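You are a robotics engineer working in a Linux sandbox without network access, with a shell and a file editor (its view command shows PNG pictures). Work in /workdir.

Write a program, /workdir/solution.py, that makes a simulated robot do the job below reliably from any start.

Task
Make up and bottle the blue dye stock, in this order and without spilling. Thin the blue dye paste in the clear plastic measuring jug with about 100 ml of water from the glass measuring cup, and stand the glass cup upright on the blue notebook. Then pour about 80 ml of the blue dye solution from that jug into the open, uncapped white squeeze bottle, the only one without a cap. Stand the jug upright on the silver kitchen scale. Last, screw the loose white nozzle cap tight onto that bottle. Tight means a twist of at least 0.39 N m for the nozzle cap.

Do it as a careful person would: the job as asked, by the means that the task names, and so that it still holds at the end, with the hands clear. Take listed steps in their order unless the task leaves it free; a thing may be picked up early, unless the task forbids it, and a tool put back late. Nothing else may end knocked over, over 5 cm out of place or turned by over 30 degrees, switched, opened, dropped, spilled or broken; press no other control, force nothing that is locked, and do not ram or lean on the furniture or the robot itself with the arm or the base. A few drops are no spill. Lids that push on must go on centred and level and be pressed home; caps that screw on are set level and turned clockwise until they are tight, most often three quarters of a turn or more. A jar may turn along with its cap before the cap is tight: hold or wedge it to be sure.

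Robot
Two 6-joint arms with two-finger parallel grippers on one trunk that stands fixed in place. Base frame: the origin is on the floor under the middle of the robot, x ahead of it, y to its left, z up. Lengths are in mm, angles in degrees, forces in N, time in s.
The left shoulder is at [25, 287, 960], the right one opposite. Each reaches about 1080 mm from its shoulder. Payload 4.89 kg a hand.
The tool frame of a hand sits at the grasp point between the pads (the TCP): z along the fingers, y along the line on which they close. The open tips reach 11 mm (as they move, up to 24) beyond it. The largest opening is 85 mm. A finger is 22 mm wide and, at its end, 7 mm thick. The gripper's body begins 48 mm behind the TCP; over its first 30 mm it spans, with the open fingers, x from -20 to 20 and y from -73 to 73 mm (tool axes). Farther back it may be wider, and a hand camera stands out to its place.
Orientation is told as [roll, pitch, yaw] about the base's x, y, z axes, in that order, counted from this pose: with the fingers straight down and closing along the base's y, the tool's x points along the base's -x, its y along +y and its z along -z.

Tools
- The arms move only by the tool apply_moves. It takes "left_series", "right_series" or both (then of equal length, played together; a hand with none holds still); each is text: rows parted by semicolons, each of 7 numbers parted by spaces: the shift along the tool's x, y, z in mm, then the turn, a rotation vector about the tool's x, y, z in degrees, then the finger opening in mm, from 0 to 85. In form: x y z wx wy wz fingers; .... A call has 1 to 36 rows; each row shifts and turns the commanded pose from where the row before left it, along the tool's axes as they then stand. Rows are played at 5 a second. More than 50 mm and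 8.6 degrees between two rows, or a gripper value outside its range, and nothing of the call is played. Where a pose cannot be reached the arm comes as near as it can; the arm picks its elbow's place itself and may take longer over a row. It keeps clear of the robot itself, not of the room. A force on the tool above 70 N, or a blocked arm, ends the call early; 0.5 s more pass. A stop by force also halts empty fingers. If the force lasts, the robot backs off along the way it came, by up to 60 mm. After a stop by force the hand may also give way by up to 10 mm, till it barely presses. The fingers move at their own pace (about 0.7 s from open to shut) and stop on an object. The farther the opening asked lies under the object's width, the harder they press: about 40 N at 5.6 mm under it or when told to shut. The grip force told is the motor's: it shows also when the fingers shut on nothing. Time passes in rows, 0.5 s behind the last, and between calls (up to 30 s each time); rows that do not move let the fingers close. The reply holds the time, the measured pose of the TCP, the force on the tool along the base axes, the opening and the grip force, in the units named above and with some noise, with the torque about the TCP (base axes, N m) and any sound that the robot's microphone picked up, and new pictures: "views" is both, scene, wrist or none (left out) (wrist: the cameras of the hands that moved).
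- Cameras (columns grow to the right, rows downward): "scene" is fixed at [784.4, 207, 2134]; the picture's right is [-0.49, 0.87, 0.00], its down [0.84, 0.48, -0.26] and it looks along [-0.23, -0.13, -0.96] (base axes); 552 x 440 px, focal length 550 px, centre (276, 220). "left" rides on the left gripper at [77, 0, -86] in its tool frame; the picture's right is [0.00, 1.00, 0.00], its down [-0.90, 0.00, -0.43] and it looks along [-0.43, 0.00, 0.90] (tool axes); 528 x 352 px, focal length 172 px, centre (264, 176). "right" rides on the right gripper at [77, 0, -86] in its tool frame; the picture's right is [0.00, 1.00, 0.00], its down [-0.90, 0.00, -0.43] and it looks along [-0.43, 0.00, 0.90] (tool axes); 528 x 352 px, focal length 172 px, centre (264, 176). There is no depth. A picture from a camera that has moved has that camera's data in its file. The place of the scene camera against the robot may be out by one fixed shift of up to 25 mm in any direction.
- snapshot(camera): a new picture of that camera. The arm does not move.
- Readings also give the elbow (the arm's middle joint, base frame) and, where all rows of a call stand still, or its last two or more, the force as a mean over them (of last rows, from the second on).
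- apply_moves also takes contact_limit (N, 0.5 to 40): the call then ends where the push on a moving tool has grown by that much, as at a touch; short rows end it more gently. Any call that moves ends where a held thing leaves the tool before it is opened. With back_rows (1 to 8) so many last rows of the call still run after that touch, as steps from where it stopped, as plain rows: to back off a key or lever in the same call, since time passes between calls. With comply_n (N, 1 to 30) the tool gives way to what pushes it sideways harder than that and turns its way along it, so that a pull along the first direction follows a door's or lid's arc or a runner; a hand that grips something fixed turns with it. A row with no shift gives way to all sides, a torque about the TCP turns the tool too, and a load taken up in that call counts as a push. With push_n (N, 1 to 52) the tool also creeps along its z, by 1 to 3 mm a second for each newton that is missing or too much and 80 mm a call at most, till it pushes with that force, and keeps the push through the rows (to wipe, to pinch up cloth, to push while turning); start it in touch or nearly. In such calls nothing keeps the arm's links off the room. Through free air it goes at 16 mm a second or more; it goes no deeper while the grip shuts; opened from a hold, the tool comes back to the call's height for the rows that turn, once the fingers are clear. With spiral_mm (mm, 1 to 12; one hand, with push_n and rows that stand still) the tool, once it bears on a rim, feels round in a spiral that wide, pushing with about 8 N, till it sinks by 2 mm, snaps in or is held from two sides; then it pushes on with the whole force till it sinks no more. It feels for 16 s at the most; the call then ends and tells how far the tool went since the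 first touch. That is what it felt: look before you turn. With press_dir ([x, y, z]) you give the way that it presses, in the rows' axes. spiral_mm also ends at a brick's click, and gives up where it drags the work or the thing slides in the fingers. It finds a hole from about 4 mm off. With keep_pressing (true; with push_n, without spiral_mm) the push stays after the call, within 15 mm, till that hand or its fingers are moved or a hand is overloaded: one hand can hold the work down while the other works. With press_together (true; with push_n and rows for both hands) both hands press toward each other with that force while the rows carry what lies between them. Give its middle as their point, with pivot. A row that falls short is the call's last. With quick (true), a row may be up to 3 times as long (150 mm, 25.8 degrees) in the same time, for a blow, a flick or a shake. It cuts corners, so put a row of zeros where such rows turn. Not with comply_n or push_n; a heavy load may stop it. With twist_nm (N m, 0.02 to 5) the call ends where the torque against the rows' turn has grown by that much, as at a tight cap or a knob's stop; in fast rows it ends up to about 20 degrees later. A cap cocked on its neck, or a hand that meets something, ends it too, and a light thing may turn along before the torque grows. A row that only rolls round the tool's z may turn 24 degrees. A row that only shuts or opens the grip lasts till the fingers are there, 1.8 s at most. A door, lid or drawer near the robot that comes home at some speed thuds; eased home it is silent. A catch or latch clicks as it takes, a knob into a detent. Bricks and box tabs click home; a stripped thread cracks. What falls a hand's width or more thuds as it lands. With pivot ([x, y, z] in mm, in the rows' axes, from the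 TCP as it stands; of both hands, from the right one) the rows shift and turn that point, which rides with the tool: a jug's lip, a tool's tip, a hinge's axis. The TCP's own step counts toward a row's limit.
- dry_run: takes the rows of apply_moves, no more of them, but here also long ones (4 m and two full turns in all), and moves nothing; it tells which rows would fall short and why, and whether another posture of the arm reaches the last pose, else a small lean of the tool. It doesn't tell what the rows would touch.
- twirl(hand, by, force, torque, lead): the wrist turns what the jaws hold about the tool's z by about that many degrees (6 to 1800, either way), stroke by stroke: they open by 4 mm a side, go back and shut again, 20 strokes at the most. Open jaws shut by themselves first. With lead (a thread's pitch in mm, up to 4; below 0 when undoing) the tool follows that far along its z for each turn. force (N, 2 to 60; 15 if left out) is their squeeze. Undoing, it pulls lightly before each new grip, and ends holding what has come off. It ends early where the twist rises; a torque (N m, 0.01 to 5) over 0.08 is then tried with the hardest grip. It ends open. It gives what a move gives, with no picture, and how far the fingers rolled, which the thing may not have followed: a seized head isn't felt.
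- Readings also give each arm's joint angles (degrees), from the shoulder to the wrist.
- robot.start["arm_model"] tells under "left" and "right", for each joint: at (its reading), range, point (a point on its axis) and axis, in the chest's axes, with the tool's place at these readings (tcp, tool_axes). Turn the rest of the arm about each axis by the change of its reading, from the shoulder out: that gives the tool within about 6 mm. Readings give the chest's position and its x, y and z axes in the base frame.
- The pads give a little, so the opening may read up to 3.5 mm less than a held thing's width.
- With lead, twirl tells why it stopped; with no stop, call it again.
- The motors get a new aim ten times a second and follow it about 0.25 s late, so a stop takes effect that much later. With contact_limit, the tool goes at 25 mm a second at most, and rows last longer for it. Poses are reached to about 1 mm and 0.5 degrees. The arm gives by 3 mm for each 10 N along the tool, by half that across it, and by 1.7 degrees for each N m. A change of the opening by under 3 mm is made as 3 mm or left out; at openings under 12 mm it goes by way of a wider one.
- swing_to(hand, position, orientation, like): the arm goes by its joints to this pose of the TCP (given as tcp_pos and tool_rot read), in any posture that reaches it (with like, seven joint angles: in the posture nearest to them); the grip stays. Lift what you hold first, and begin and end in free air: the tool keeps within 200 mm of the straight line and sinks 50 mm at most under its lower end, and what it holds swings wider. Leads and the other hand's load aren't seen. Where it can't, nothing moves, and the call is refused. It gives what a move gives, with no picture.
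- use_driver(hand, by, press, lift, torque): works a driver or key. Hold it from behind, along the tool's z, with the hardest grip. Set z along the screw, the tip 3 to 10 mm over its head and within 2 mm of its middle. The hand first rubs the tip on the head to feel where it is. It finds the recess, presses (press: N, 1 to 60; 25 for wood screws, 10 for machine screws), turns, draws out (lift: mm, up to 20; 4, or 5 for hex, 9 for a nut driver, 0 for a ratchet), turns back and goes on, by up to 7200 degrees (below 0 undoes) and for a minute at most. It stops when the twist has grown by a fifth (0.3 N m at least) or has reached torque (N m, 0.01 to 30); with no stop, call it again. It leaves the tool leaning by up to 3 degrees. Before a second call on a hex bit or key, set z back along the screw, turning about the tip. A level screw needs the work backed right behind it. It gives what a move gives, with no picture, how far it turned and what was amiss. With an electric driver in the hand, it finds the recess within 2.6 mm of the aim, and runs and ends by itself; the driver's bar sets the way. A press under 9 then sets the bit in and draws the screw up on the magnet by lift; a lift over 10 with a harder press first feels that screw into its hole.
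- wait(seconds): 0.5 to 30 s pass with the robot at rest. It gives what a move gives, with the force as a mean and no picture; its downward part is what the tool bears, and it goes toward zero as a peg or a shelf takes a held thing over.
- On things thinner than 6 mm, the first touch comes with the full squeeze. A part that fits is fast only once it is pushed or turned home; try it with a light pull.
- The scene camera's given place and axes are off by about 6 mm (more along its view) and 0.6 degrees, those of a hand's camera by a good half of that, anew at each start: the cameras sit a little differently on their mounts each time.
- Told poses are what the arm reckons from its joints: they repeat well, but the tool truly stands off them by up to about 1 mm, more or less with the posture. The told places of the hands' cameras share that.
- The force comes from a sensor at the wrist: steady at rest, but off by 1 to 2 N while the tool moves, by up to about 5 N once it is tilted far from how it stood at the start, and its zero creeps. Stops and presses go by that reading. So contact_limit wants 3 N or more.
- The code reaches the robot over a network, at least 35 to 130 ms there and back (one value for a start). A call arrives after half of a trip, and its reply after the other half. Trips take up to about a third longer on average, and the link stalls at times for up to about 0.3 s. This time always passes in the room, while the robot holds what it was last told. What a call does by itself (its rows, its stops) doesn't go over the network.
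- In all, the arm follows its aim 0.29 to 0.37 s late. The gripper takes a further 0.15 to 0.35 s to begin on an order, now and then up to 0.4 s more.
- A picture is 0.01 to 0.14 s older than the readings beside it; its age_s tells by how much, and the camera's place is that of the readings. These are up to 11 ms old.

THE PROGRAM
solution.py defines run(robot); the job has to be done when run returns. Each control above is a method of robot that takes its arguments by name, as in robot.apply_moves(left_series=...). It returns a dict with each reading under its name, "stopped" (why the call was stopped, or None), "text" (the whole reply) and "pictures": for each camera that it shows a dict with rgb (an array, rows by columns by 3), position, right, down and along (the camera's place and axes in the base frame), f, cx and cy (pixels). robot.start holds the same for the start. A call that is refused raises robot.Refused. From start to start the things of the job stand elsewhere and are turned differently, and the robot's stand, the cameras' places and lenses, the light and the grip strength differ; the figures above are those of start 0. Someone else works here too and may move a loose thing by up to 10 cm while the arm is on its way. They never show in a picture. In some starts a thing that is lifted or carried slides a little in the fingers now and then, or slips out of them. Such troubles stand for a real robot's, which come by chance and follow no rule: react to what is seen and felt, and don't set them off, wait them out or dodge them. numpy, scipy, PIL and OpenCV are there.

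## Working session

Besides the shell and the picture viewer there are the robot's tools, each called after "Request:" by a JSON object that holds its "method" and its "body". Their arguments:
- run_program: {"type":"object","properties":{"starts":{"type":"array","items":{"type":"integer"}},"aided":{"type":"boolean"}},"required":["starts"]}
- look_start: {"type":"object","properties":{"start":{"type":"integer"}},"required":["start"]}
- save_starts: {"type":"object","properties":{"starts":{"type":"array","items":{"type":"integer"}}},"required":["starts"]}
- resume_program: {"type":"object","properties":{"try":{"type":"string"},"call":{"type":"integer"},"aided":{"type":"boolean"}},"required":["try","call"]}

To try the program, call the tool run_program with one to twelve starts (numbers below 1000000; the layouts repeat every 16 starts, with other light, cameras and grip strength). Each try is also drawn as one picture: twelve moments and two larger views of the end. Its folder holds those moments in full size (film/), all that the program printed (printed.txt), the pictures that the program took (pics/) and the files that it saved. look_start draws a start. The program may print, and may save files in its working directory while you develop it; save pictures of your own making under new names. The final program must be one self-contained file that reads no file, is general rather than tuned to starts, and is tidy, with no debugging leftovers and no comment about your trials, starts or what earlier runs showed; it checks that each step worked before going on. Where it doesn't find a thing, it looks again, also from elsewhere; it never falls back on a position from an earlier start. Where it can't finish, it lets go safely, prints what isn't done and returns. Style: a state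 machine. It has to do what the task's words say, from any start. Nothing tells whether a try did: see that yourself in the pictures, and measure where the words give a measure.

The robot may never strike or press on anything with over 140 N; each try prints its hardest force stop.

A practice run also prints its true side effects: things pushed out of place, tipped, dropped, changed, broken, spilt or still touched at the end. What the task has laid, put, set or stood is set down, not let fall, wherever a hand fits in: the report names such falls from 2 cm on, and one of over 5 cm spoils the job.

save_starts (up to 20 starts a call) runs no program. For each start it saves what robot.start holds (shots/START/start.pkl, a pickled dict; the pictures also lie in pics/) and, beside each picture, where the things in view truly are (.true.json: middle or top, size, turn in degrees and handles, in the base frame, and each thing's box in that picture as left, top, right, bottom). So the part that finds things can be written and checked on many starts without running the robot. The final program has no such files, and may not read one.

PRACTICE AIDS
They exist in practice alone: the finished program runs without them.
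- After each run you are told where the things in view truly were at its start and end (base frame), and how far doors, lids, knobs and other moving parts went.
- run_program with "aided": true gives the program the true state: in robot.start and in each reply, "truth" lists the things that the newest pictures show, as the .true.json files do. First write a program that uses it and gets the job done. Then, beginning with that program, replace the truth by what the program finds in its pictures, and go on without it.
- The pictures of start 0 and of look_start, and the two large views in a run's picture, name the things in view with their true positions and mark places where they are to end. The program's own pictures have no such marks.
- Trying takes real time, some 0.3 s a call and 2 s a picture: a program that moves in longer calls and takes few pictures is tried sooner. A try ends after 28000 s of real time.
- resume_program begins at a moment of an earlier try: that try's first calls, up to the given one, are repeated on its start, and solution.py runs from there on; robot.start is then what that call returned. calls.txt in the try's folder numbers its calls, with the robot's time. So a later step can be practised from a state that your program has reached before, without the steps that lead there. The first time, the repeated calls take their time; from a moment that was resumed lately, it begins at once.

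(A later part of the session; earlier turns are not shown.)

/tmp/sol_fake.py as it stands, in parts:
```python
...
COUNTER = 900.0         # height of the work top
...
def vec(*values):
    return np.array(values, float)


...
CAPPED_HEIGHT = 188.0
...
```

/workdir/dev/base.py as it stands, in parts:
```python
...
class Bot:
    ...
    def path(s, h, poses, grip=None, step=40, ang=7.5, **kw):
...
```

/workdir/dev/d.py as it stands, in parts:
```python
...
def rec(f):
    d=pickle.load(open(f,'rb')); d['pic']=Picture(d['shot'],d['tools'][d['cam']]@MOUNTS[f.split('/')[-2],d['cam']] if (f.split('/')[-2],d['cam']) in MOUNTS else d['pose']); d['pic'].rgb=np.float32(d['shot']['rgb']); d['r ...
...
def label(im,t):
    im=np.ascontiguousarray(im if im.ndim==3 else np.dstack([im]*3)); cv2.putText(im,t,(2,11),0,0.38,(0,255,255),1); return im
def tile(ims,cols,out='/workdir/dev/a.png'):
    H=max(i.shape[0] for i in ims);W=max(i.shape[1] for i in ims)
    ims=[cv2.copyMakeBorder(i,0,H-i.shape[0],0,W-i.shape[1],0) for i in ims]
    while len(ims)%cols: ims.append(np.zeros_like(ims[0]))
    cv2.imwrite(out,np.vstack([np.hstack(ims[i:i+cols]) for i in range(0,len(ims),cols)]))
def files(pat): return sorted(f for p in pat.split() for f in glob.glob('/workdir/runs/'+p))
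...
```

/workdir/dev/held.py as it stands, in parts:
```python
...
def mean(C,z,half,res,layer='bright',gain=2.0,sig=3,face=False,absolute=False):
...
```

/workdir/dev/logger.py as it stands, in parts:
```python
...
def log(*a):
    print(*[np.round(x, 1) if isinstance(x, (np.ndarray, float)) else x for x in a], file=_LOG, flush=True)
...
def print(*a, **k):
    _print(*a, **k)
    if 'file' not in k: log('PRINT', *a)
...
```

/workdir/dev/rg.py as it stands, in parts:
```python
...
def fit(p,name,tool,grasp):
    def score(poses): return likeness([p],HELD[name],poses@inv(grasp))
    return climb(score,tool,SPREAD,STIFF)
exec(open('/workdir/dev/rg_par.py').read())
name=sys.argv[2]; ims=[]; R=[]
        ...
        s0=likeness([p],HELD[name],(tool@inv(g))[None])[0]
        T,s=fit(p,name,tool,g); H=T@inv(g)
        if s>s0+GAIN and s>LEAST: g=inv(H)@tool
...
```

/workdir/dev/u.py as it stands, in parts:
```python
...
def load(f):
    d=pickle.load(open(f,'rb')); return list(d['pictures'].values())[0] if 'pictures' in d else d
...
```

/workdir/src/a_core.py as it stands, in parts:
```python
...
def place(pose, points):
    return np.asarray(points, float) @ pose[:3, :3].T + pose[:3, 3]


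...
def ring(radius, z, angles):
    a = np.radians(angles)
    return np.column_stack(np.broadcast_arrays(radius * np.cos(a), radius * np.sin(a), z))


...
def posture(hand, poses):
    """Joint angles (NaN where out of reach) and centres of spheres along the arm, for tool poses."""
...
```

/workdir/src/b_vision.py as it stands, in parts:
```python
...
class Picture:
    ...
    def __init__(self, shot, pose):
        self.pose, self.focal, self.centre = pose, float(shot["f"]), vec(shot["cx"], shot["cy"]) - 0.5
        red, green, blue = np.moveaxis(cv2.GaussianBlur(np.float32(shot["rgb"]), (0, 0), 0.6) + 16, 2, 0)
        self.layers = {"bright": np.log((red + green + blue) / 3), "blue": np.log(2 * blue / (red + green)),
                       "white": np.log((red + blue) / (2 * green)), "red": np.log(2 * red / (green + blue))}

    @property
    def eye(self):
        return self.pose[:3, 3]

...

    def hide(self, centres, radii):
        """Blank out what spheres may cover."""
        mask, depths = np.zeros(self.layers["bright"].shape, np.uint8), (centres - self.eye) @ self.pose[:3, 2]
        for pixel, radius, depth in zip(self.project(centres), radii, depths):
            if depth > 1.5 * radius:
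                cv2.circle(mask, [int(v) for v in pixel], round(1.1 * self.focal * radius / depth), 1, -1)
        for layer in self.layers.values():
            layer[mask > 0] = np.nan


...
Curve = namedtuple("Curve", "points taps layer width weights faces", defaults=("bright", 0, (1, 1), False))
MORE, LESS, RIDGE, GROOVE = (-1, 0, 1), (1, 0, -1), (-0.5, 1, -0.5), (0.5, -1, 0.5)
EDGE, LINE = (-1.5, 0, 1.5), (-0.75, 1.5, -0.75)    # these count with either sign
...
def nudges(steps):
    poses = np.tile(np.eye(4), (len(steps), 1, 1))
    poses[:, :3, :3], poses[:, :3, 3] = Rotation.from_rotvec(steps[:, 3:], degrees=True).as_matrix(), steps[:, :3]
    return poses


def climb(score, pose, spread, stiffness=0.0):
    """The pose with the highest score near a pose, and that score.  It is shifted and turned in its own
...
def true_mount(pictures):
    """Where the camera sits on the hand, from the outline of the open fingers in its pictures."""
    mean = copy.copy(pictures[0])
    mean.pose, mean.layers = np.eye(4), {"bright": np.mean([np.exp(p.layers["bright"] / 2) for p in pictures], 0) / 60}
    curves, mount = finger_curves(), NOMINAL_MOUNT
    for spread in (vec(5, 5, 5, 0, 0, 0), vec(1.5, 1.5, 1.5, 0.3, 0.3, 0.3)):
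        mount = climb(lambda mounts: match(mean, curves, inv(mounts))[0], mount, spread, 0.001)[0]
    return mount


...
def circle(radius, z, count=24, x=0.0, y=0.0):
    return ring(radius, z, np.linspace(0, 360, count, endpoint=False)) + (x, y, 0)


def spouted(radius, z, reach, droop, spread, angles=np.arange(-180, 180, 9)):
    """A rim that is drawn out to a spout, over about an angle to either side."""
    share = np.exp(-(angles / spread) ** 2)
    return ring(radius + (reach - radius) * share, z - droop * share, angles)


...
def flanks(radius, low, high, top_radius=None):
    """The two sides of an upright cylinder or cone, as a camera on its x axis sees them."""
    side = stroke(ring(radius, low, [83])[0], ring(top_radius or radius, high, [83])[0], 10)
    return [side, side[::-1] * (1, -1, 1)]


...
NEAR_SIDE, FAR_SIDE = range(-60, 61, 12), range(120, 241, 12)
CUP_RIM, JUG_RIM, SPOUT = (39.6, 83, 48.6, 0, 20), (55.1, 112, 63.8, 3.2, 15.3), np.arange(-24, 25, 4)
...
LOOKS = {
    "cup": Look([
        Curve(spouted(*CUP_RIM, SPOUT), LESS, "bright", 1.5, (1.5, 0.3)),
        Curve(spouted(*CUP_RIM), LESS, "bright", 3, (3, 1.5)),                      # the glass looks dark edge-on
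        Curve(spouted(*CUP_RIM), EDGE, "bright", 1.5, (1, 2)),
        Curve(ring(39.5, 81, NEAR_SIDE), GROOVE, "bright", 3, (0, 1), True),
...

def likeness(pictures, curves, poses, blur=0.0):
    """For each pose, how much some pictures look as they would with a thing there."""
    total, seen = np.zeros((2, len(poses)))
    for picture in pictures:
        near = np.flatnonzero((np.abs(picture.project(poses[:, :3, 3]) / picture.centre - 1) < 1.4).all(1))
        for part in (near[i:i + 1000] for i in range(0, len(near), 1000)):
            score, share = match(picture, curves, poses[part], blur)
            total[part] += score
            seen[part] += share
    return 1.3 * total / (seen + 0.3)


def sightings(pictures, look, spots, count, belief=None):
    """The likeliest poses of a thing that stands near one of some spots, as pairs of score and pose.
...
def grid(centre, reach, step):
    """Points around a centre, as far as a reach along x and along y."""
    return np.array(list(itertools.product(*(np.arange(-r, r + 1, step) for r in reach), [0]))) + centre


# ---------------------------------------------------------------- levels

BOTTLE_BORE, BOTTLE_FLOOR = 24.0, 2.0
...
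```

```bash
cd /workdir && cat > dev/rg_par.py <<'E'
A=np.arange(-180,180,6)
HELD={'cup':[Curve(spouted(38.6,82.5,48.5,0,20,A),LINE,'bright',2,(3,3)),Curve(spouted(40.1,82.5,49,0,20,A),EDGE,'bright',1,(1.5,1.5)),Curve(ring(39,83.5,NEAR_SIDE),GROOVE,'bright',2.8,(1.5,1.5),True),Curve(circle(4,72,8,-57.6),LESS,'bright',4,(1,1))],
 'cap':[Curve(circle(17.3,12.2),MORE,'bright',2.2,(3,3)),Curve(circle(18.6,12),MORE,'white',2.5,(1,1)),Curve(ring(19.5,0,NEAR_SIDE),MORE,'white',1.8,(1,1),True),*(Curve(s,LESS,'bright',2,(.6,.6),True) for s in flanks(5.4,13,28,3.7))],
 'jug':LOOKS['jug'].curves[:3]}
SPREAD=vec(*eval(os.environ.get('SP','3,0.7,4,0.7,3,0.7'))); STIFF=float(os.environ.get('ST',0.004)); GAIN=0.03; LEAST=0.3
E
sed -i 's/round(1.1 \* self.focal/round(1.2 * self.focal/' src/b_vision.py
export OMP_NUM_THREADS=1 OPENBLAS_NUM_THREADS=1; (O=/tmp/x.png python3 dev/rg.py '009* 010*' cap; O=/tmp/y.png python3 dev/rg.py '009* 010*' jug | tail -22) > /tmp/1.txt & python3 dev/rg.py '009* 010*' cup | tail -40; wait; cat /tmp/1.txt
```

```text
09:12:019 tilt 31 s0 0.46 s 0.54 [-2.4  2.8  2.9  1.8] [ 1.3 -0.6 -1.6 -3.3] True
09:12:021 tilt 37 s0 0.53 s 0.57 [-3.1  2.8  3.9  2.1] [ 1.5 -0.9 -1.6 -3.4] True
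09:12:031 tilt 57 s0 0.31 s 0.50 [-1.2  1.2  2.1  3. ] [ 1.9 -0.5 -1.8 -3.5] True
09:2:015 tilt 21 s0 0.58 s 0.61 [-3.1 -0.4  3.4  1.5] [-1.  -0.3 -0.5 -0.2] True
09:2:017 tilt 28 s0 0.51 s 0.57 [-2.3 -0.8  3.3  0.6] [-0.7  0.  -0.8 -0.5] True
09:2:027 tilt 54 s0 0.41 s 0.48 [-4.7  1.9  4.5  3. ] [-0.9  0.1 -1.3  0. ] True
09:2:029 tilt 59 s0 0.41 s 0.49 [-3.9  0.8  2.4  2.4] [-1.5  0.  -1.4 -0.4] True
10:13:014 tilt 15 s0 0.45 s 0.53 [-4.5 -0.8  2.5  2.5] [-2.3 -0.4  0.4 -0.3] True
10:13:019 tilt 34 s0 0.51 s 0.57 [-5.  -1.   0.9  2.4] [-2.5 -0.5 -0.2 -0.3] True
10:13:023 tilt 45 s0 0.46 s 0.52 [-4.3 -1.   2.   3.5] [-1.4 -0.4  0.2  0.3] True
10:13:025 tilt 50 s0 0.45 s 0.53 [-3.5 -0.1  2.   2.6] [-1.1 -0.4 -0.   0.3] True
10:13:029 tilt 59 s0 0.49 s 0.52 [-3.3  0.8  1.3  1.4] [-1.5 -0.3 -0.7 -0. ] True
10:13:032 tilt 2 s0 0.47 s 0.57 [-3.7  0.4  1.2 -1.6] [-2.   0.5 -0.3 -0.1] True
10:13:033 tilt 2 s0 0.56 s 0.58 [-3.8 -0.6  2.2 -1.6] [-2.1 -0.5  0.7 -0.1] True
10:23:014 tilt 16 s0 0.01 s 0.53 [ 0.2 -3.6  0.  -0.4] [  1.2  -3.9 -11.5  -2. ] True
10:23:023 tilt 43 s0 0.56 s 0.60 [-1.2 -1.9  3.3  0.1] [  3.7  -3.6 -12.6  -4.9] True
10:23:025 tilt 47 s0 0.58 s 0.61 [-1.5 -1.   3.1  0.9] [  4.   -3.8 -12.5  -4.6] True
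10:23:027 tilt 50 s0 0.55 s 0.62 [-2.1  0.1  4.   1.6] [  4.   -3.4 -12.7  -4.8] True
10:23:029 tilt 54 s0 0.55 s 0.59 [-4.3  0.2  5.6  2.6] [  3.   -3.4 -12.7  -4.7] True
10:23:038 tilt 9 s0 0.44 s 0.55 [-1.6  0.2  4.  -0.4] [  5.9  -3.6 -15.2   8.6] True
10:23:039 tilt 10 s0 0.53 s 0.56 [-2.7  0.3  5.2 -1.7] [  5.8  -3.5 -14.9   7.7] True
10:28:027 tilt 57 s0 0.45 s 0.49 [ 2.2 -0.4 -1.2 -3.2] [ 0.5 -0.3 -0.9 -2.8] True
10:28:029 tilt 58 s0 0.22 s 0.45 [2.  1.8 2.4 1.3] [ 1.5 -0.1 -0.6 -2.6] True
10:28:031 tilt 61 s0 0.14 s 0.51 [-0.9  3.8  3.2  0.8] [ 1.2  0.1 -0.5 -2.4] True
10:28:034 tilt 5 s0 0.46 s 0.52 [-1.9  2.4  4.  -2.2] [ 1.1 -0.4 -0.4  2.9] True
10:28:035 tilt 5 s0 0.54 s 0.55 [-2.2  3.2  3.7 -2.2] [ 0.8  0.4 -0.7  2.9] True
10:3:017 tilt 28 s0 0.56 s 0.60 [-3.1 -0.8  2.2  1.2] [-2.  -0.8 -1.  -0.3] True
10:3:031 tilt 67 s0 0.53 s 0.59 [ 1.7  0.3 -1.9 -3.7] [ 0.9 -0.1 -3.2 -3.6] True
10:3:036 tilt 4 s0 0.47 s 0.56 [-1.5 -2.   4.   0.2] [ 0.7  0.1 -1.8  4. ] True
10:3:037 tilt 4 s0 0.54 s 0.57 [-1.4 -1.9  3.7  0.2] [ 0.9  0.3 -2.1  4. ] True
10:4:009 tilt 3 s0 0.28 s 0.58 [ 4.8  0.1 -3.3 -3. ] [-1.3  0.4 -0.1 -0.2] True
10:4:029 tilt 58 s0 0.30 s 0.48 [-3.5  2.6  2.6  3.5] [-1.6  0.8  0.6  0.4] True
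10:4:031 tilt 63 s0 0.45 s 0.48 [-1.3  3.4  0.4  2.2] [-1.4  0.4  0.2  0.3] True
10:4:034 tilt 5 s0 0.36 s 0.53 [-2.9  1.8  1.2 -3.5] [-0.4  0.6  0.6  1.7] True
10:4:035 tilt 5 s0 0.54 s 0.58 [-2.9 -0.3  1.6 -3.3] [-0.2 -0.1 -0.1  1.6] True
146 rms after [1.8 1.2 1.8 1.5] mean [-0.6 -0.   0.9 -0.3] before [1.7 1.2 4.1 2.2] score [0.45, 0.51, 0.57]
10:13:071 tilt 5 s0 0.47 s 0.52 [-0.8 -1.7 -0.7 -5. ] [-0.9 -1.5  0.3 -0.3] True
10:13:075 tilt 4 s0 0.35 s 0.38 [ 2.4  0.2  2.1 -3.8] [ 0.8  1.1  0.3 -0.4] True
10:3:071 tilt 4 s0 0.28 s 0.41 [2.5 0.7 6.6 3.8] [ 0.6 -0.3  6.4  7.9] True
10:39:075 tilt 0 s0 0.05 s 0.14 [-1.  -0.7  4.  -0.1] [-1.  -0.7  4.  -0.1] True
10:39:079 tilt 0 s0 0.00 s 0.11 [-0.4 -1.1 11.  -0.1] [-0.4 -1.1 11.  -0.1] True
10:39:083 tilt 0 s0 0.00 s 0.10 [-1.3  0.1 14.4  0.6] [-1.3  0.1 14.4  0.6] True
10:39:087 tilt 0 s0 0.01 s 0.01 [-0.1  0.1 22.5  0.7] [-0.1  0.1 22.5  0.7] True
10:39:091 tilt 0 s0 0.01 s 0.02 [-0.9 -1.  22.4  0.8] [-0.9 -1.  22.4  0.8] True
10:39:095 tilt 0 s0 0.01 s 0.03 [-0.9 -0.9 24.9  0.7] [-0.9 -0.9 24.9  0.7] True
28 rms after [0.8 0.7 8.5 1.5] mean [-0.  -0.2  4.2 -0.2] before [0.5 0.7 8.5 1.5] score [0.01, 0.08, 0.52]
10:28:044 tilt 46 s0 0.46 s 0.56 [-0.7 -2.   3.2  1.3] [-1.6 -1.  -5.1  4.8] True
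10:28:045 tilt 50 s0 0.45 s 0.49 [-1.5 -4.   3.6  1.5] [-2.2 -1.7 -5.5  5.2] True
10:28:047 tilt 58 s0 0.45 s 0.49 [-0.8 -4.9  3.8  0.7] [-1.8 -1.8 -5.6  4.8] True
10:28:049 tilt 63 s0 0.44 s 0.49 [-1.2 -5.   5.   1.4] [-1.7 -1.  -5.3  5.2] True
10:28:051 tilt 65 s0 0.45 s 0.48 [-1.3 -5.2  4.7  1.3] [-1.9 -1.2 -5.6  5.1] True
10:28:053 tilt 67 s0 0.46 s 0.50 [-1.7 -3.5  3.8  1.2] [-2.  -1.  -6.   4.6] True
10:28:055 tilt 69 s0 0.47 s 0.50 [-1.8 -3.6  3.9  1.3] [-2.1 -1.1 -5.9  4.7] True
10:28:057 tilt 70 s0 0.46 s 0.49 [-1.9 -3.3  4.6  1.2] [-2.2 -0.8 -5.2  4.6] True
10:28:059 tilt 71 s0 0.50 s 0.51 [-2.1 -4.3  4.1  1.1] [-2.4 -1.7 -5.8  4.6] True
10:28:062 tilt 4 s0 0.50 s 0.56 [-2.3 -3.9  3.9  0.5] [-2.  -1.5 -6.1  4.7] True
10:28:063 tilt 4 s0 0.54 s 0.55 [-2.  -4.   4.6  0.9] [-1.7 -1.5 -5.4  4.7] True
10:3:051 tilt 63 s0 -0.13 s 0.69 [0.3 1.4 3.3 1.4] [-0.3  1.7 -4.3  5.4] True
10:3:053 tilt 65 s0 0.67 s 0.70 [0.3 1.9 3.1 2.4] [-0.3  2.2 -4.5  6.4] True
10:3:055 tilt 66 s0 0.67 s 0.70 [-0.   1.8  3.2  1.9] [-0.6  2.2 -4.4  6. ] True
10:3:063 tilt 6 s0 0.34 s 0.44 [ 0.4 -0.4 -6.2  3.9] [-1.3  2.6 -5.2  9.6] True
10:39:066 tilt 12 s0 0.05 s 0.42 [0.4 3.5 0.4 0.8] [-2.5 -1.1 -3.1 12.8] True
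10:39:067 tilt 12 s0 0.05 s 0.43 [-0.6  3.1 -3.8  4.2] [-3.1 -1.  -1.3 15.7] True
10:4:039 tilt 3 s0 -0.03 s 0.71 [-2.4  1.7  3.4  1.9] [-2.3  0.9 -5.   4.3] True
10:4:044 tilt 45 s0 0.57 s 0.66 [-2.6  0.9  2.7  2.2] [-2.8  1.8 -5.1  5. ] True
10:4:064 tilt 4 s0 -0.01 s 0.29 [-1.9  1.   5.1  6.4] [-2.9  1.4 -2.7  9.8] True
10:4:065 tilt 3 s0 0.14 s 0.31 [-1.6 -2.8  4.5  8.5] [-2.4  1.4 -3.  10.5] True
127 rms after [1.1 1.7 2.2 1.7] mean [-0.6  0.1  1.6  1.1] before [1.9 3.1 5.1 5.2] score [0.29, 0.47, 0.62]
```

```bash
cd /workdir && grep -n -A28 "take left cap\|take right cap" runs/010_start39/log.txt | cut -c1-230 | head -40; echo; grep -A14 "take left cap\|take right cap" runs/010_start13/log.txt | cut -c1-230 | head -14; echo;  grep -A12 "== seat_cap" runs/010_start4/log.txt | cut -c1-230 | head -14; grep -A6 "== seat_cap" runs/010_start28/log.txt | cut -c1-230 | head -8
```

```text
45:  take left cap [4]
46-  grip (37.5, 24.4) (85.2, 0.0)
47-  HELD call 185 cap err [-0.4 -0.7  4.6 -0.1] tilt 0.1 z 1071.4 w 37.2 F [ 0.9 -0.3  0.4] [np.float64(0.05), np.float64(0.1), np.float64(-0.02)]
48-== seat_cap call 185 t 321.1 cpu 14.1
49-  grip (37.2, 24.0) (50.0, 24.5)
50-  HELD call 198 cap err [-0.9 -0.9  9.6 -0.1] tilt 0.1 z 1069.4 w 37.2 F [1.2 0.7 1.1] [np.float64(-0.1), np.float64(0.16), np.float64(0.0)]
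51-PRINT seat_cap: the cap does not meet the neck
52-== recover call 202 t 364.3 cpu 14.6
53-  grip (37.2, 23.6) (85.2, 0.0)
54-  MOVED call 205 seat_cap/park/travel/follow/play bottle [721.  25. 981.   0.] -> [723.  23. 981.   0.] 8.0
55-== seat_cap call 205 t 378.6 cpu 14.7
56-  spot bottle 2.8
57-  grip (37.2, 24.0) (50.0, 24.6)
58-PRINT seat_cap: the cap does not meet the neck
59-== recover call 220 t 417.4 cpu 15.2
60-  grip (37.2, 23.2) (85.2, 0.0)
61-  HELD call 223 cap err [ 0.  -0.4 13.7 -0.2] tilt 0.2 z 1175.3 w 37.2 F [ 2.2 -0.7  0.8] [np.float64(0.1), np.float64(0.27), np.float64(-0.02)]
62-  MOVED call 223 seat_cap/park/travel/follow/play bottle [723.  23. 981.   0.] -> [727.  21. 981.   0.] 10.0
63-== seat_cap call 223 t 431.7 cpu 15.3
64-  spot bottle 4.5
65-  grip (37.2, 23.0) (50.0, 24.2)
66-PRINT seat_cap: the cap does not meet the neck
67-== recover call 240 t 470.6 cpu 15.7
68-  grip (37.2, 23.4) (85.2, 0.0)
69-== seat_cap call 243 t 485.1 cpu 15.8
70-  HELD call 247 cap err [-0.8 -0.9 20.3  0.9] tilt 0.1 z 1176.7 w 36.8 F [0.7 0.1 0.4] [np.float64(0.0), np.float64(0.08), np.float64(-0.03)]
71-  grip (36.8, 22.6) (50.0, 24.3)
72-  HELD call 254 cap err [-0.1  0.1 22.5  0.7] tilt 0.3 z 1143.5 w 36.8 F [-0.1  0.8 -0.6] [np.float64(-0.1), np.float64(-0.05), np.float64(0.0)]
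73-PRINT seat_cap: the cap does not meet the neck

  take left cap [9]
  call 167 fetch/take/move/follow/play stopped in row 5 (left hand): the force on the tool changed by as much as was asked; the commanded pose now li [] [839.9  80.5 956.6] [ 360.1 -401.5 1199.7]
PRINT fetch: the fingers met something on the way to the cap
== recover call 168 t 300.2 cpu 11.2
== fetch call 174 t 317.1 cpu 12.3
  take left cap [9]
  call 182 fetch/take/move/follow/play stopped in row 5 (left hand): the force on the tool changed by as much as was asked; the commanded pose now li [] [839.5  80.3 957.2] [ 360.1 -401.5 1199.7]
PRINT fetch: the fingers met something on the way to the cap
== recover call 183 t 331.4 cpu 13.9
== fetch call 189 t 348.9 cpu 15.6
  take left cap [9]
  call 197 fetch/take/move/follow/play stopped in row 5 (left hand): the force on the tool changed by as much as was asked; the commanded pose now li [] [839.5  80.1 957. ] [ 360.2 -401.5 1199.6]
PRINT fetch: the fingers met something on the way to the cap
== recover call 198 t 363.6 cpu 17.5

== seat_cap call 180 t 325.9 cpu 11.5
PRINT seat_cap: the right arm fell short of its path
== recover call 186 t 348.6 cpu 11.9
== seat_cap call 187 t 353.4 cpu 12.0
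PRINT seat_cap: the right arm fell short of its path
== recover call 195 t 367.4 cpu 12.4
  grip (37.5, 31.8) (85.3, 0.1)
PRINT recover: the right arm fell short of its path
== seat_cap call 198 t 377.5 cpu 12.5
PRINT seat_cap: the right arm fell short of its path
== recover call 206 t 389.3 cpu 13.0
  grip (37.5, 32.1) (85.3, 0.1)
PRINT recover: the right arm fell short of its path
== seat_cap call 209 t 399.3 cpu 13.1
== seat_cap call 179 t 327.1 cpu 10.8
PRINT seat_cap: the right arm fell short of its path
== recover call 188 t 342.1 cpu 11.3
  grip (38.1, 32.1) (85.1, 0.1)
== seat_cap call 191 t 352.9 cpu 11.4
PRINT seat_cap: the right arm fell short of its path
== recover call 199 t 364.5 cpu 11.9
  grip (38.1, 31.9) (85.1, 0.1)
```

```bash
cd /workdir && head -c 600 runs/010_start4/calls.txt; echo; wc -l runs/010_start4/calls.txt; cat runs/010_start4/printed.txt | head
```

```text
1 3.5 s apply_moves
2 3.6 s snapshot
3 7.4 s apply_moves
4 7.5 s snapshot
5 11.4 s apply_moves
6 11.5 s snapshot
7 15.2 s apply_moves
8 18.6 s apply_moves
9 18.7 s snapshot
10 22.5 s apply_moves
11 22.6 s snapshot
12 26.4 s apply_moves
13 26.6 s snapshot
14 30.2 s apply_moves
15 33.6 s apply_moves
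16 33.8 s snapshot
17 39.3 s apply_moves
18 39.4 s snapshot
19 40.6 s apply_moves
20 43.5 s apply_moves
21 45.3 s apply_moves
22 48.5 s apply_moves
23 48.7 s snapshot
24 52.3 s apply_moves
25 52.5 s snapshot
26 56.3 s apply_moves
27 59.2 s apply_moves
28 59.4 s snapshot
29 65.4 s apply_moves
30 68.0 
232 runs/010_start4/calls.txt
seat_cap: the right arm fell short of its path
seat_cap: the right arm fell short of its path
recover: the right arm fell short of its path
seat_cap: the right arm fell short of its path
recover: the right arm fell short of its path
seat_cap: the right arm fell short of its path
not done: set the cap on the bottle; screw the cap tight
```

```bash
cd /workdir && cat > /tmp/raw.py <<'E'
import sys; sys.path.insert(0,'/workdir/dev')
from d import *
ims=[]
for tag in sys.argv[2:]:
    r,s,n=tag.split(':'); f=files(f'0{r}_start{s}/{n}*')[0]; d=pickle.load(open(f,'rb')); ims.append(label(d['shot']['rgb'][:,:,::-1].copy(),tag+' '+f.split('_')[-1][:-4][-25:]))
tile(ims,int(sys.argv[1]))
E
ls runs/010_start39 | sed -n 69,80p; ls runs/010_start13 | sed -n 60,66p; python3 /tmp/raw.py 3 10:39:070 10:39:071 10:39:075 10:39:079 10:13:061 10:13:062
```

```text
069_left_fetch-inspect.pkl
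070_left_fetch-take-confirm.pkl
071_left_fetch-take-regauge.pkl
072_right_seat_cap-inspect.pkl
073_right_seat_cap-hold_bottle-confirm.pkl
074_left_seat_cap-confirm.pkl
075_left_seat_cap-regauge.pkl
076_right_seat_cap-inspect.pkl
077_right_seat_cap-hold_bottle-confirm.pkl
078_left_seat_cap-confirm.pkl
079_left_seat_cap-regauge.pkl
080_right_seat_cap-inspect.pkl
060_right_stand-inspect.pkl
061_left_fetch-inspect.pkl
062_left_fetch-take-confirm.pkl
063_left_fetch-inspect.pkl
064_left_fetch-take-confirm.pkl
065_left_fetch-inspect.pkl
066_left_fetch-take-confirm.pkl
```

View /workdir/dev/a.png

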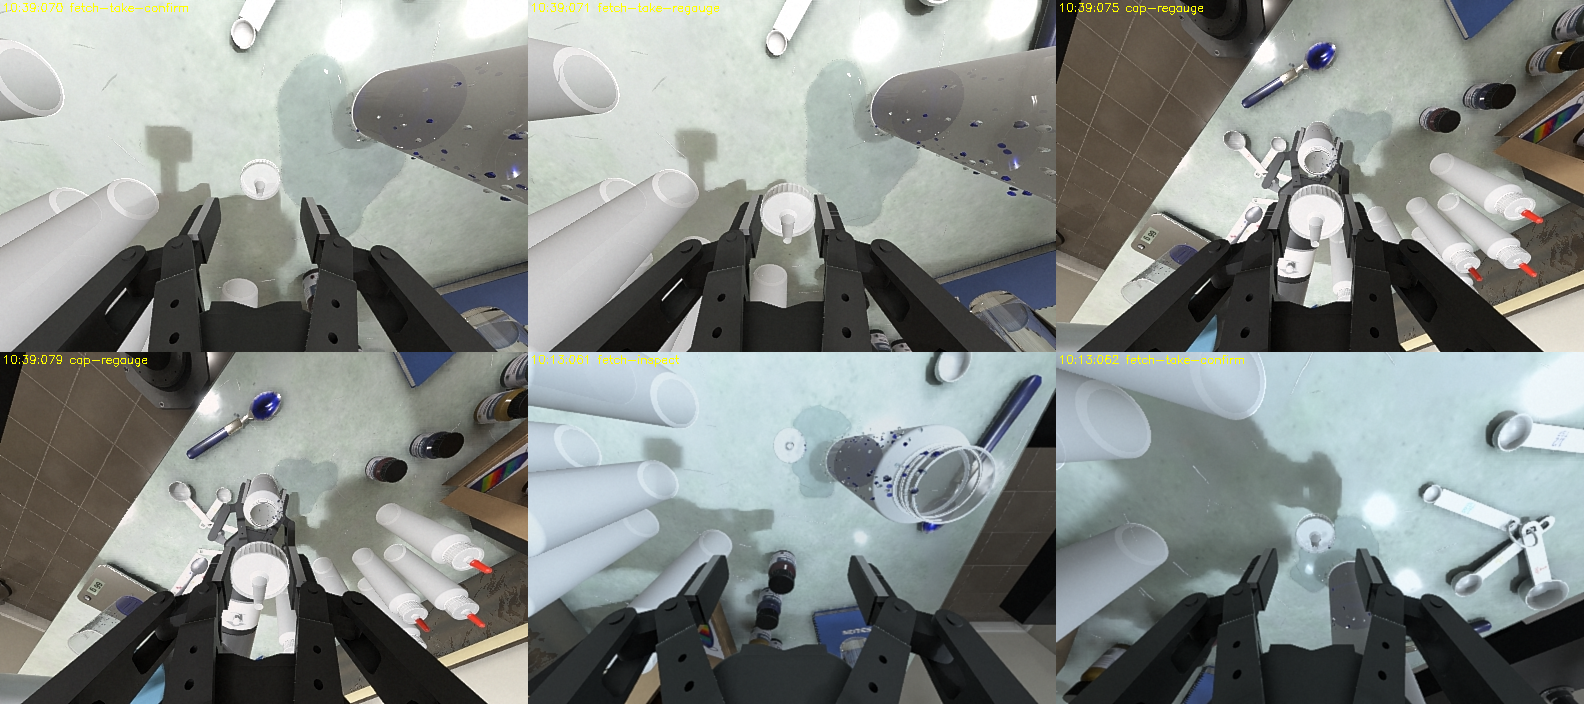

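```bash
cd /workdir && cat > /tmp/g.py <<'E'
import sys; sys.path.insert(0,'/workdir/dev')
from d import *
d=rec(files('010_start13/062*')[0]); T=d['tools']['left'].copy(); T[2,3]=957
off=d['things']['cap'][:2,3]-(790,130)
for n,p in [('bottle',d['things']['bottle'][:2,3])]+[(str(p),off+p) for p in ((902,-31),(917,86),(907,269),(964,171),(978,62))]:
    print(n,place(inv(T),(*p,1061)))
print(posture('left',T[None])[0], posture('left',T[None])[1])
E
python3 /tmp/g.py; python3 - <<'E'
import cv2,glob
F=sorted(glob.glob('/workdir/runs/010_start13/film/*')); print(F)
E
```

```text
bottle [ -61.8   39.2 -104. ]
(902, -31) [ 192.8   33.6 -103.6]
(917, 86) [ 120.2  -59.3 -103.9]
(907, 269) [ -17.  -181.  -104.3]
(964, 171) [  92.8 -152.5 -104.1]
(978, 62) [ 180.1  -85.8 -103.8]
[[ 14.5  55.1  35.5  90.7  89.9 149.2]] [[[ 397.5  332.8 1203.2]
  [ 460.7  316.5 1202.5]
  [ 524.   300.1 1201.7]
  [ 587.2  283.8 1201. ]
  [ 650.5  267.4 1200.3]
  [ 713.8  251.1 1199.6]
  [ 777.   234.8 1198.9]
  [ 759.5  167.  1198.9]
  [ 742.    99.2 1198.9]
  [ 791.9   92.5 1199. ]
  [ 194.2  242.8 1081.6]
  [ 278.6  221.  1142.4]
  [ 363.   199.2 1203.2]]]
['/workdir/runs/010_start13/film/00_0s.png', '/workdir/runs/010_start13/film/01_30s.png', '/workdir/runs/010_start13/film/02_64s.png', '/workdir/runs/010_start13/film/03_86s.png', '/workdir/runs/010_start13/film/04_108s.png', '/workdir/runs/010_start13/film/05_136s.png', '/workdir/runs/010_start13/film/06_181s.png', '/workdir/runs/010_start13/film/07_232s.png', '/workdir/runs/010_start13/film/08_283s.png', '/workdir/runs/010_start13/film/09_357s.png', '/workdir/runs/010_start13/film/10_468s.png', '/workdir/runs/010_start13/film/11_585s.png']
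```

```bash
cd /workdir && python3 - <<'E'
s=open('src/b_vision.py').read()
s=s.replace('''                       "white": np.log((red + blue) / (2 * green)), "red": np.log(2 * red / (green + blue))}
''','''                       "white": np.log((red + blue) / (2 * green)), "red": np.log(2 * red / (green + blue))}
        self.grey = np.sqrt((red + green + blue) / 3)
''')
s=s.replace('''    def hide(self, centres, radii):
        """Blank out what spheres may cover."""
        mask, depths = np.zeros(self.layers["bright"].shape, np.uint8), (centres - self.eye) @ self.pose[:3, 2]
''','''    def hide(self, centres, radii):
        """Blank out what spheres may cover."""
        mask, depths = np.zeros(self.grey.shape, np.uint8), (centres - self.eye) @ self.pose[:3, 2]
''')
s=s.replace('np.mean([np.exp(p.layers["bright"] / 2) for p in pictures], 0) / 60}','np.mean([picture.grey for picture in pictures], 0) / 30}')
s=s.replace('''def likeness(''','''CLOSE_UP = np.arange(-180, 180, 6)
IN_HAND = {
    "cup": [Curve(spouted(38.6, 82.5, 48.5, 0, 20, CLOSE_UP), LINE, "bright", 2, (3, 3)),
            Curve(spouted(40.1, 82.5, 49, 0, 20, CLOSE_UP), EDGE, "bright", 1, (1.5, 1.5)),
            Curve(ring(39, 83.5, NEAR_SIDE), GROOVE, "bright", 2.8, (1.5, 1.5), True),
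            Curve(circle(4, 72, 8, -57.6), LESS, "bright", 4)],
    "jug": [Curve(spouted(*JUG_RIM, CLOSE_UP), RIDGE, "bright", 3, (2, 2)),
            Curve(spouted(*JUG_RIM, SPOUT), RIDGE, "bright", 3, (0.5, 0.5))],
    "cap": [Curve(circle(17.3, 12.2), MORE, "bright", 2.2, (3, 3)),
            Curve(circle(18.6, 12), MORE, "white", 2.5),
            Curve(ring(19.5, 0, NEAR_SIDE), MORE, "white", 1.8, faces=True),
            *(Curve(side, LESS, "bright", 2, (0.6, 0.6), True) for side in flanks(5.4, 13, 28, 3.7))],
}


def likeness(''',1).replace("}\n\n\nCLOSE_UP","}\nCLOSE_UP")
s=s.replace('''# ---------------------------------------------------------------- levels
''','''def capped_bottles(pictures):
    """The poses of the bottles that bear a red tip."""
    found = []
    for picture in pictures:
        redness = picture.layers["red"] - np.nanmedian(picture.layers["red"])
        for pixel in cv2.connectedComponentsWithStats(np.uint8(redness > 0.6))[3][1:]:
            ray = picture.pose[:3, :3] @ np.r_[(pixel - picture.centre) / picture.focal, 1]
            tip = picture.eye + ray * (COUNTER + CAPPED_HEIGHT - 10 - picture.eye[2]) / ray[2]
            if all(norm(tip[:2] - pose[:2, 3]) > 25 for pose in found):
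                score, pose = sightings(pictures, LOOKS["bottle"], grid((*tip[:2], COUNTER), (9, 9), 3), 1)[0]
                found += [pose] if score > 0.27 else []
    return found


def slipped(picture, name, tool, grasp):
    """The grasp with which a thing lies between the fingers, and its score.  From the grasp given the
    thing may have slid and turned along the pads, and given way a little otherwise."""
    def score(poses):
        return likeness([picture], IN_HAND[name], poses @ inv(grasp))

    steps = np.array([(x, 0, z, 0, a, 0) for x, z, a in itertools.product(range(-12, 13, 2), range(-16, 17, 2), range(-15, 16, 3))])
    starts = tool @ nudges(steps)
    scores = score(starts) - 0.0003 * (steps ** 2).sum(1)
    fits = [climb(score, start, vec(2, 0.7, 2, 0.7, 2, 0.7), 0.004) for start in (tool, starts[scores.argmax()])]
    pose, best = fits[int(fits[1][1] > fits[0][1] + 0.05)]
    return grasp @ inv(pose) @ tool, best


# ---------------------------------------------------------------- levels
''')
open('src/b_vision.py','w').write(s)

s=open('dev/rg.py').read()
s=s.replace("T,s=fit(p,name,tool,g); H=T@inv(g)","g2,s=slipped(p,name,tool,g); H=tool@inv(g2)").replace("exec(open('/workdir/dev/rg_par.py').read())","HELD=IN_HAND; GAIN=float(os.environ.get('G',0.1)); LEAST=0.3")
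open('dev/rg.py','w').write(s)
E
export OMP_NUM_THREADS=1 OPENBLAS_NUM_THREADS=1; (O=/tmp/x.png python3 dev/rg.py '009* 010*' cap; O=/tmp/y.png python3 dev/rg.py '009* 010*' jug | tail -1) > /tmp/1.txt & python3 dev/rg.py '009* 010*' cup | tail -1; wait; cat /tmp/1.txt; cp /tmp/y.png dev/a.png
```

```text
146 rms after [1.7 1.5 1.4 1.7] mean [-0.1 -0.4  0.3 -0.6] before [1.7 1.2 4.1 2.2] score [0.44, 0.51, 0.56]
10:28:067 tilt 13 s0 0.12 s 0.36 [ -2.3   6.6  12.  -12.5] [-0.1 -0.7  0.   0.7] True
10:28:080 tilt 13 s0 0.41 s 0.43 [ -2.2   6.5  12.2 -13.4] [-0.  -0.8  0.2 -0.2] True
10:28:081 tilt 6 s0 0.36 s 0.48 [-1.4  4.1  6.8 -5.9] [-0.1 -0.7 -0.4 -0.2] True
10:3:071 tilt 3 s0 0.28 s 0.41 [2.6 0.4 5.9 5. ] [ 0.6 -0.3  6.4  7.9] True
10:39:075 tilt 0 s0 0.05 s 0.13 [-1.  -0.7  4.  -0.1] [-1.  -0.7  4.  -0.1] True
10:39:079 tilt 0 s0 0.00 s 0.08 [-0.4 -1.1 11.  -0.1] [-0.4 -1.1 11.  -0.1] True
10:39:083 tilt 0 s0 0.00 s 0.14 [-1.3  0.1 14.4  0.6] [-1.3  0.1 14.4  0.6] True
10:39:087 tilt 0 s0 0.01 s 0.20 [-0.1  0.1 22.5  0.7] [-0.1  0.1 22.5  0.7] True
10:39:091 tilt 0 s0 0.01 s 0.19 [-0.9 -1.  22.4  0.8] [-0.9 -1.  22.4  0.8] True
10:39:095 tilt 0 s0 0.01 s 0.18 [-0.9 -0.9 24.9  0.7] [-0.9 -0.9 24.9  0.7] True
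28 rms after [1.  2.  9.2 3.8] mean [-0.3  0.5  5.  -1. ] before [0.5 0.7 8.5 1.5] score [0.08, 0.14, 0.51]
127 rms after [1.3 2.1 1.8 1.5] mean [-0.5 -0.5  1.   1. ] before [1.9 3.1 5.1 5.2] score [0.37, 0.49, 0.63]
```

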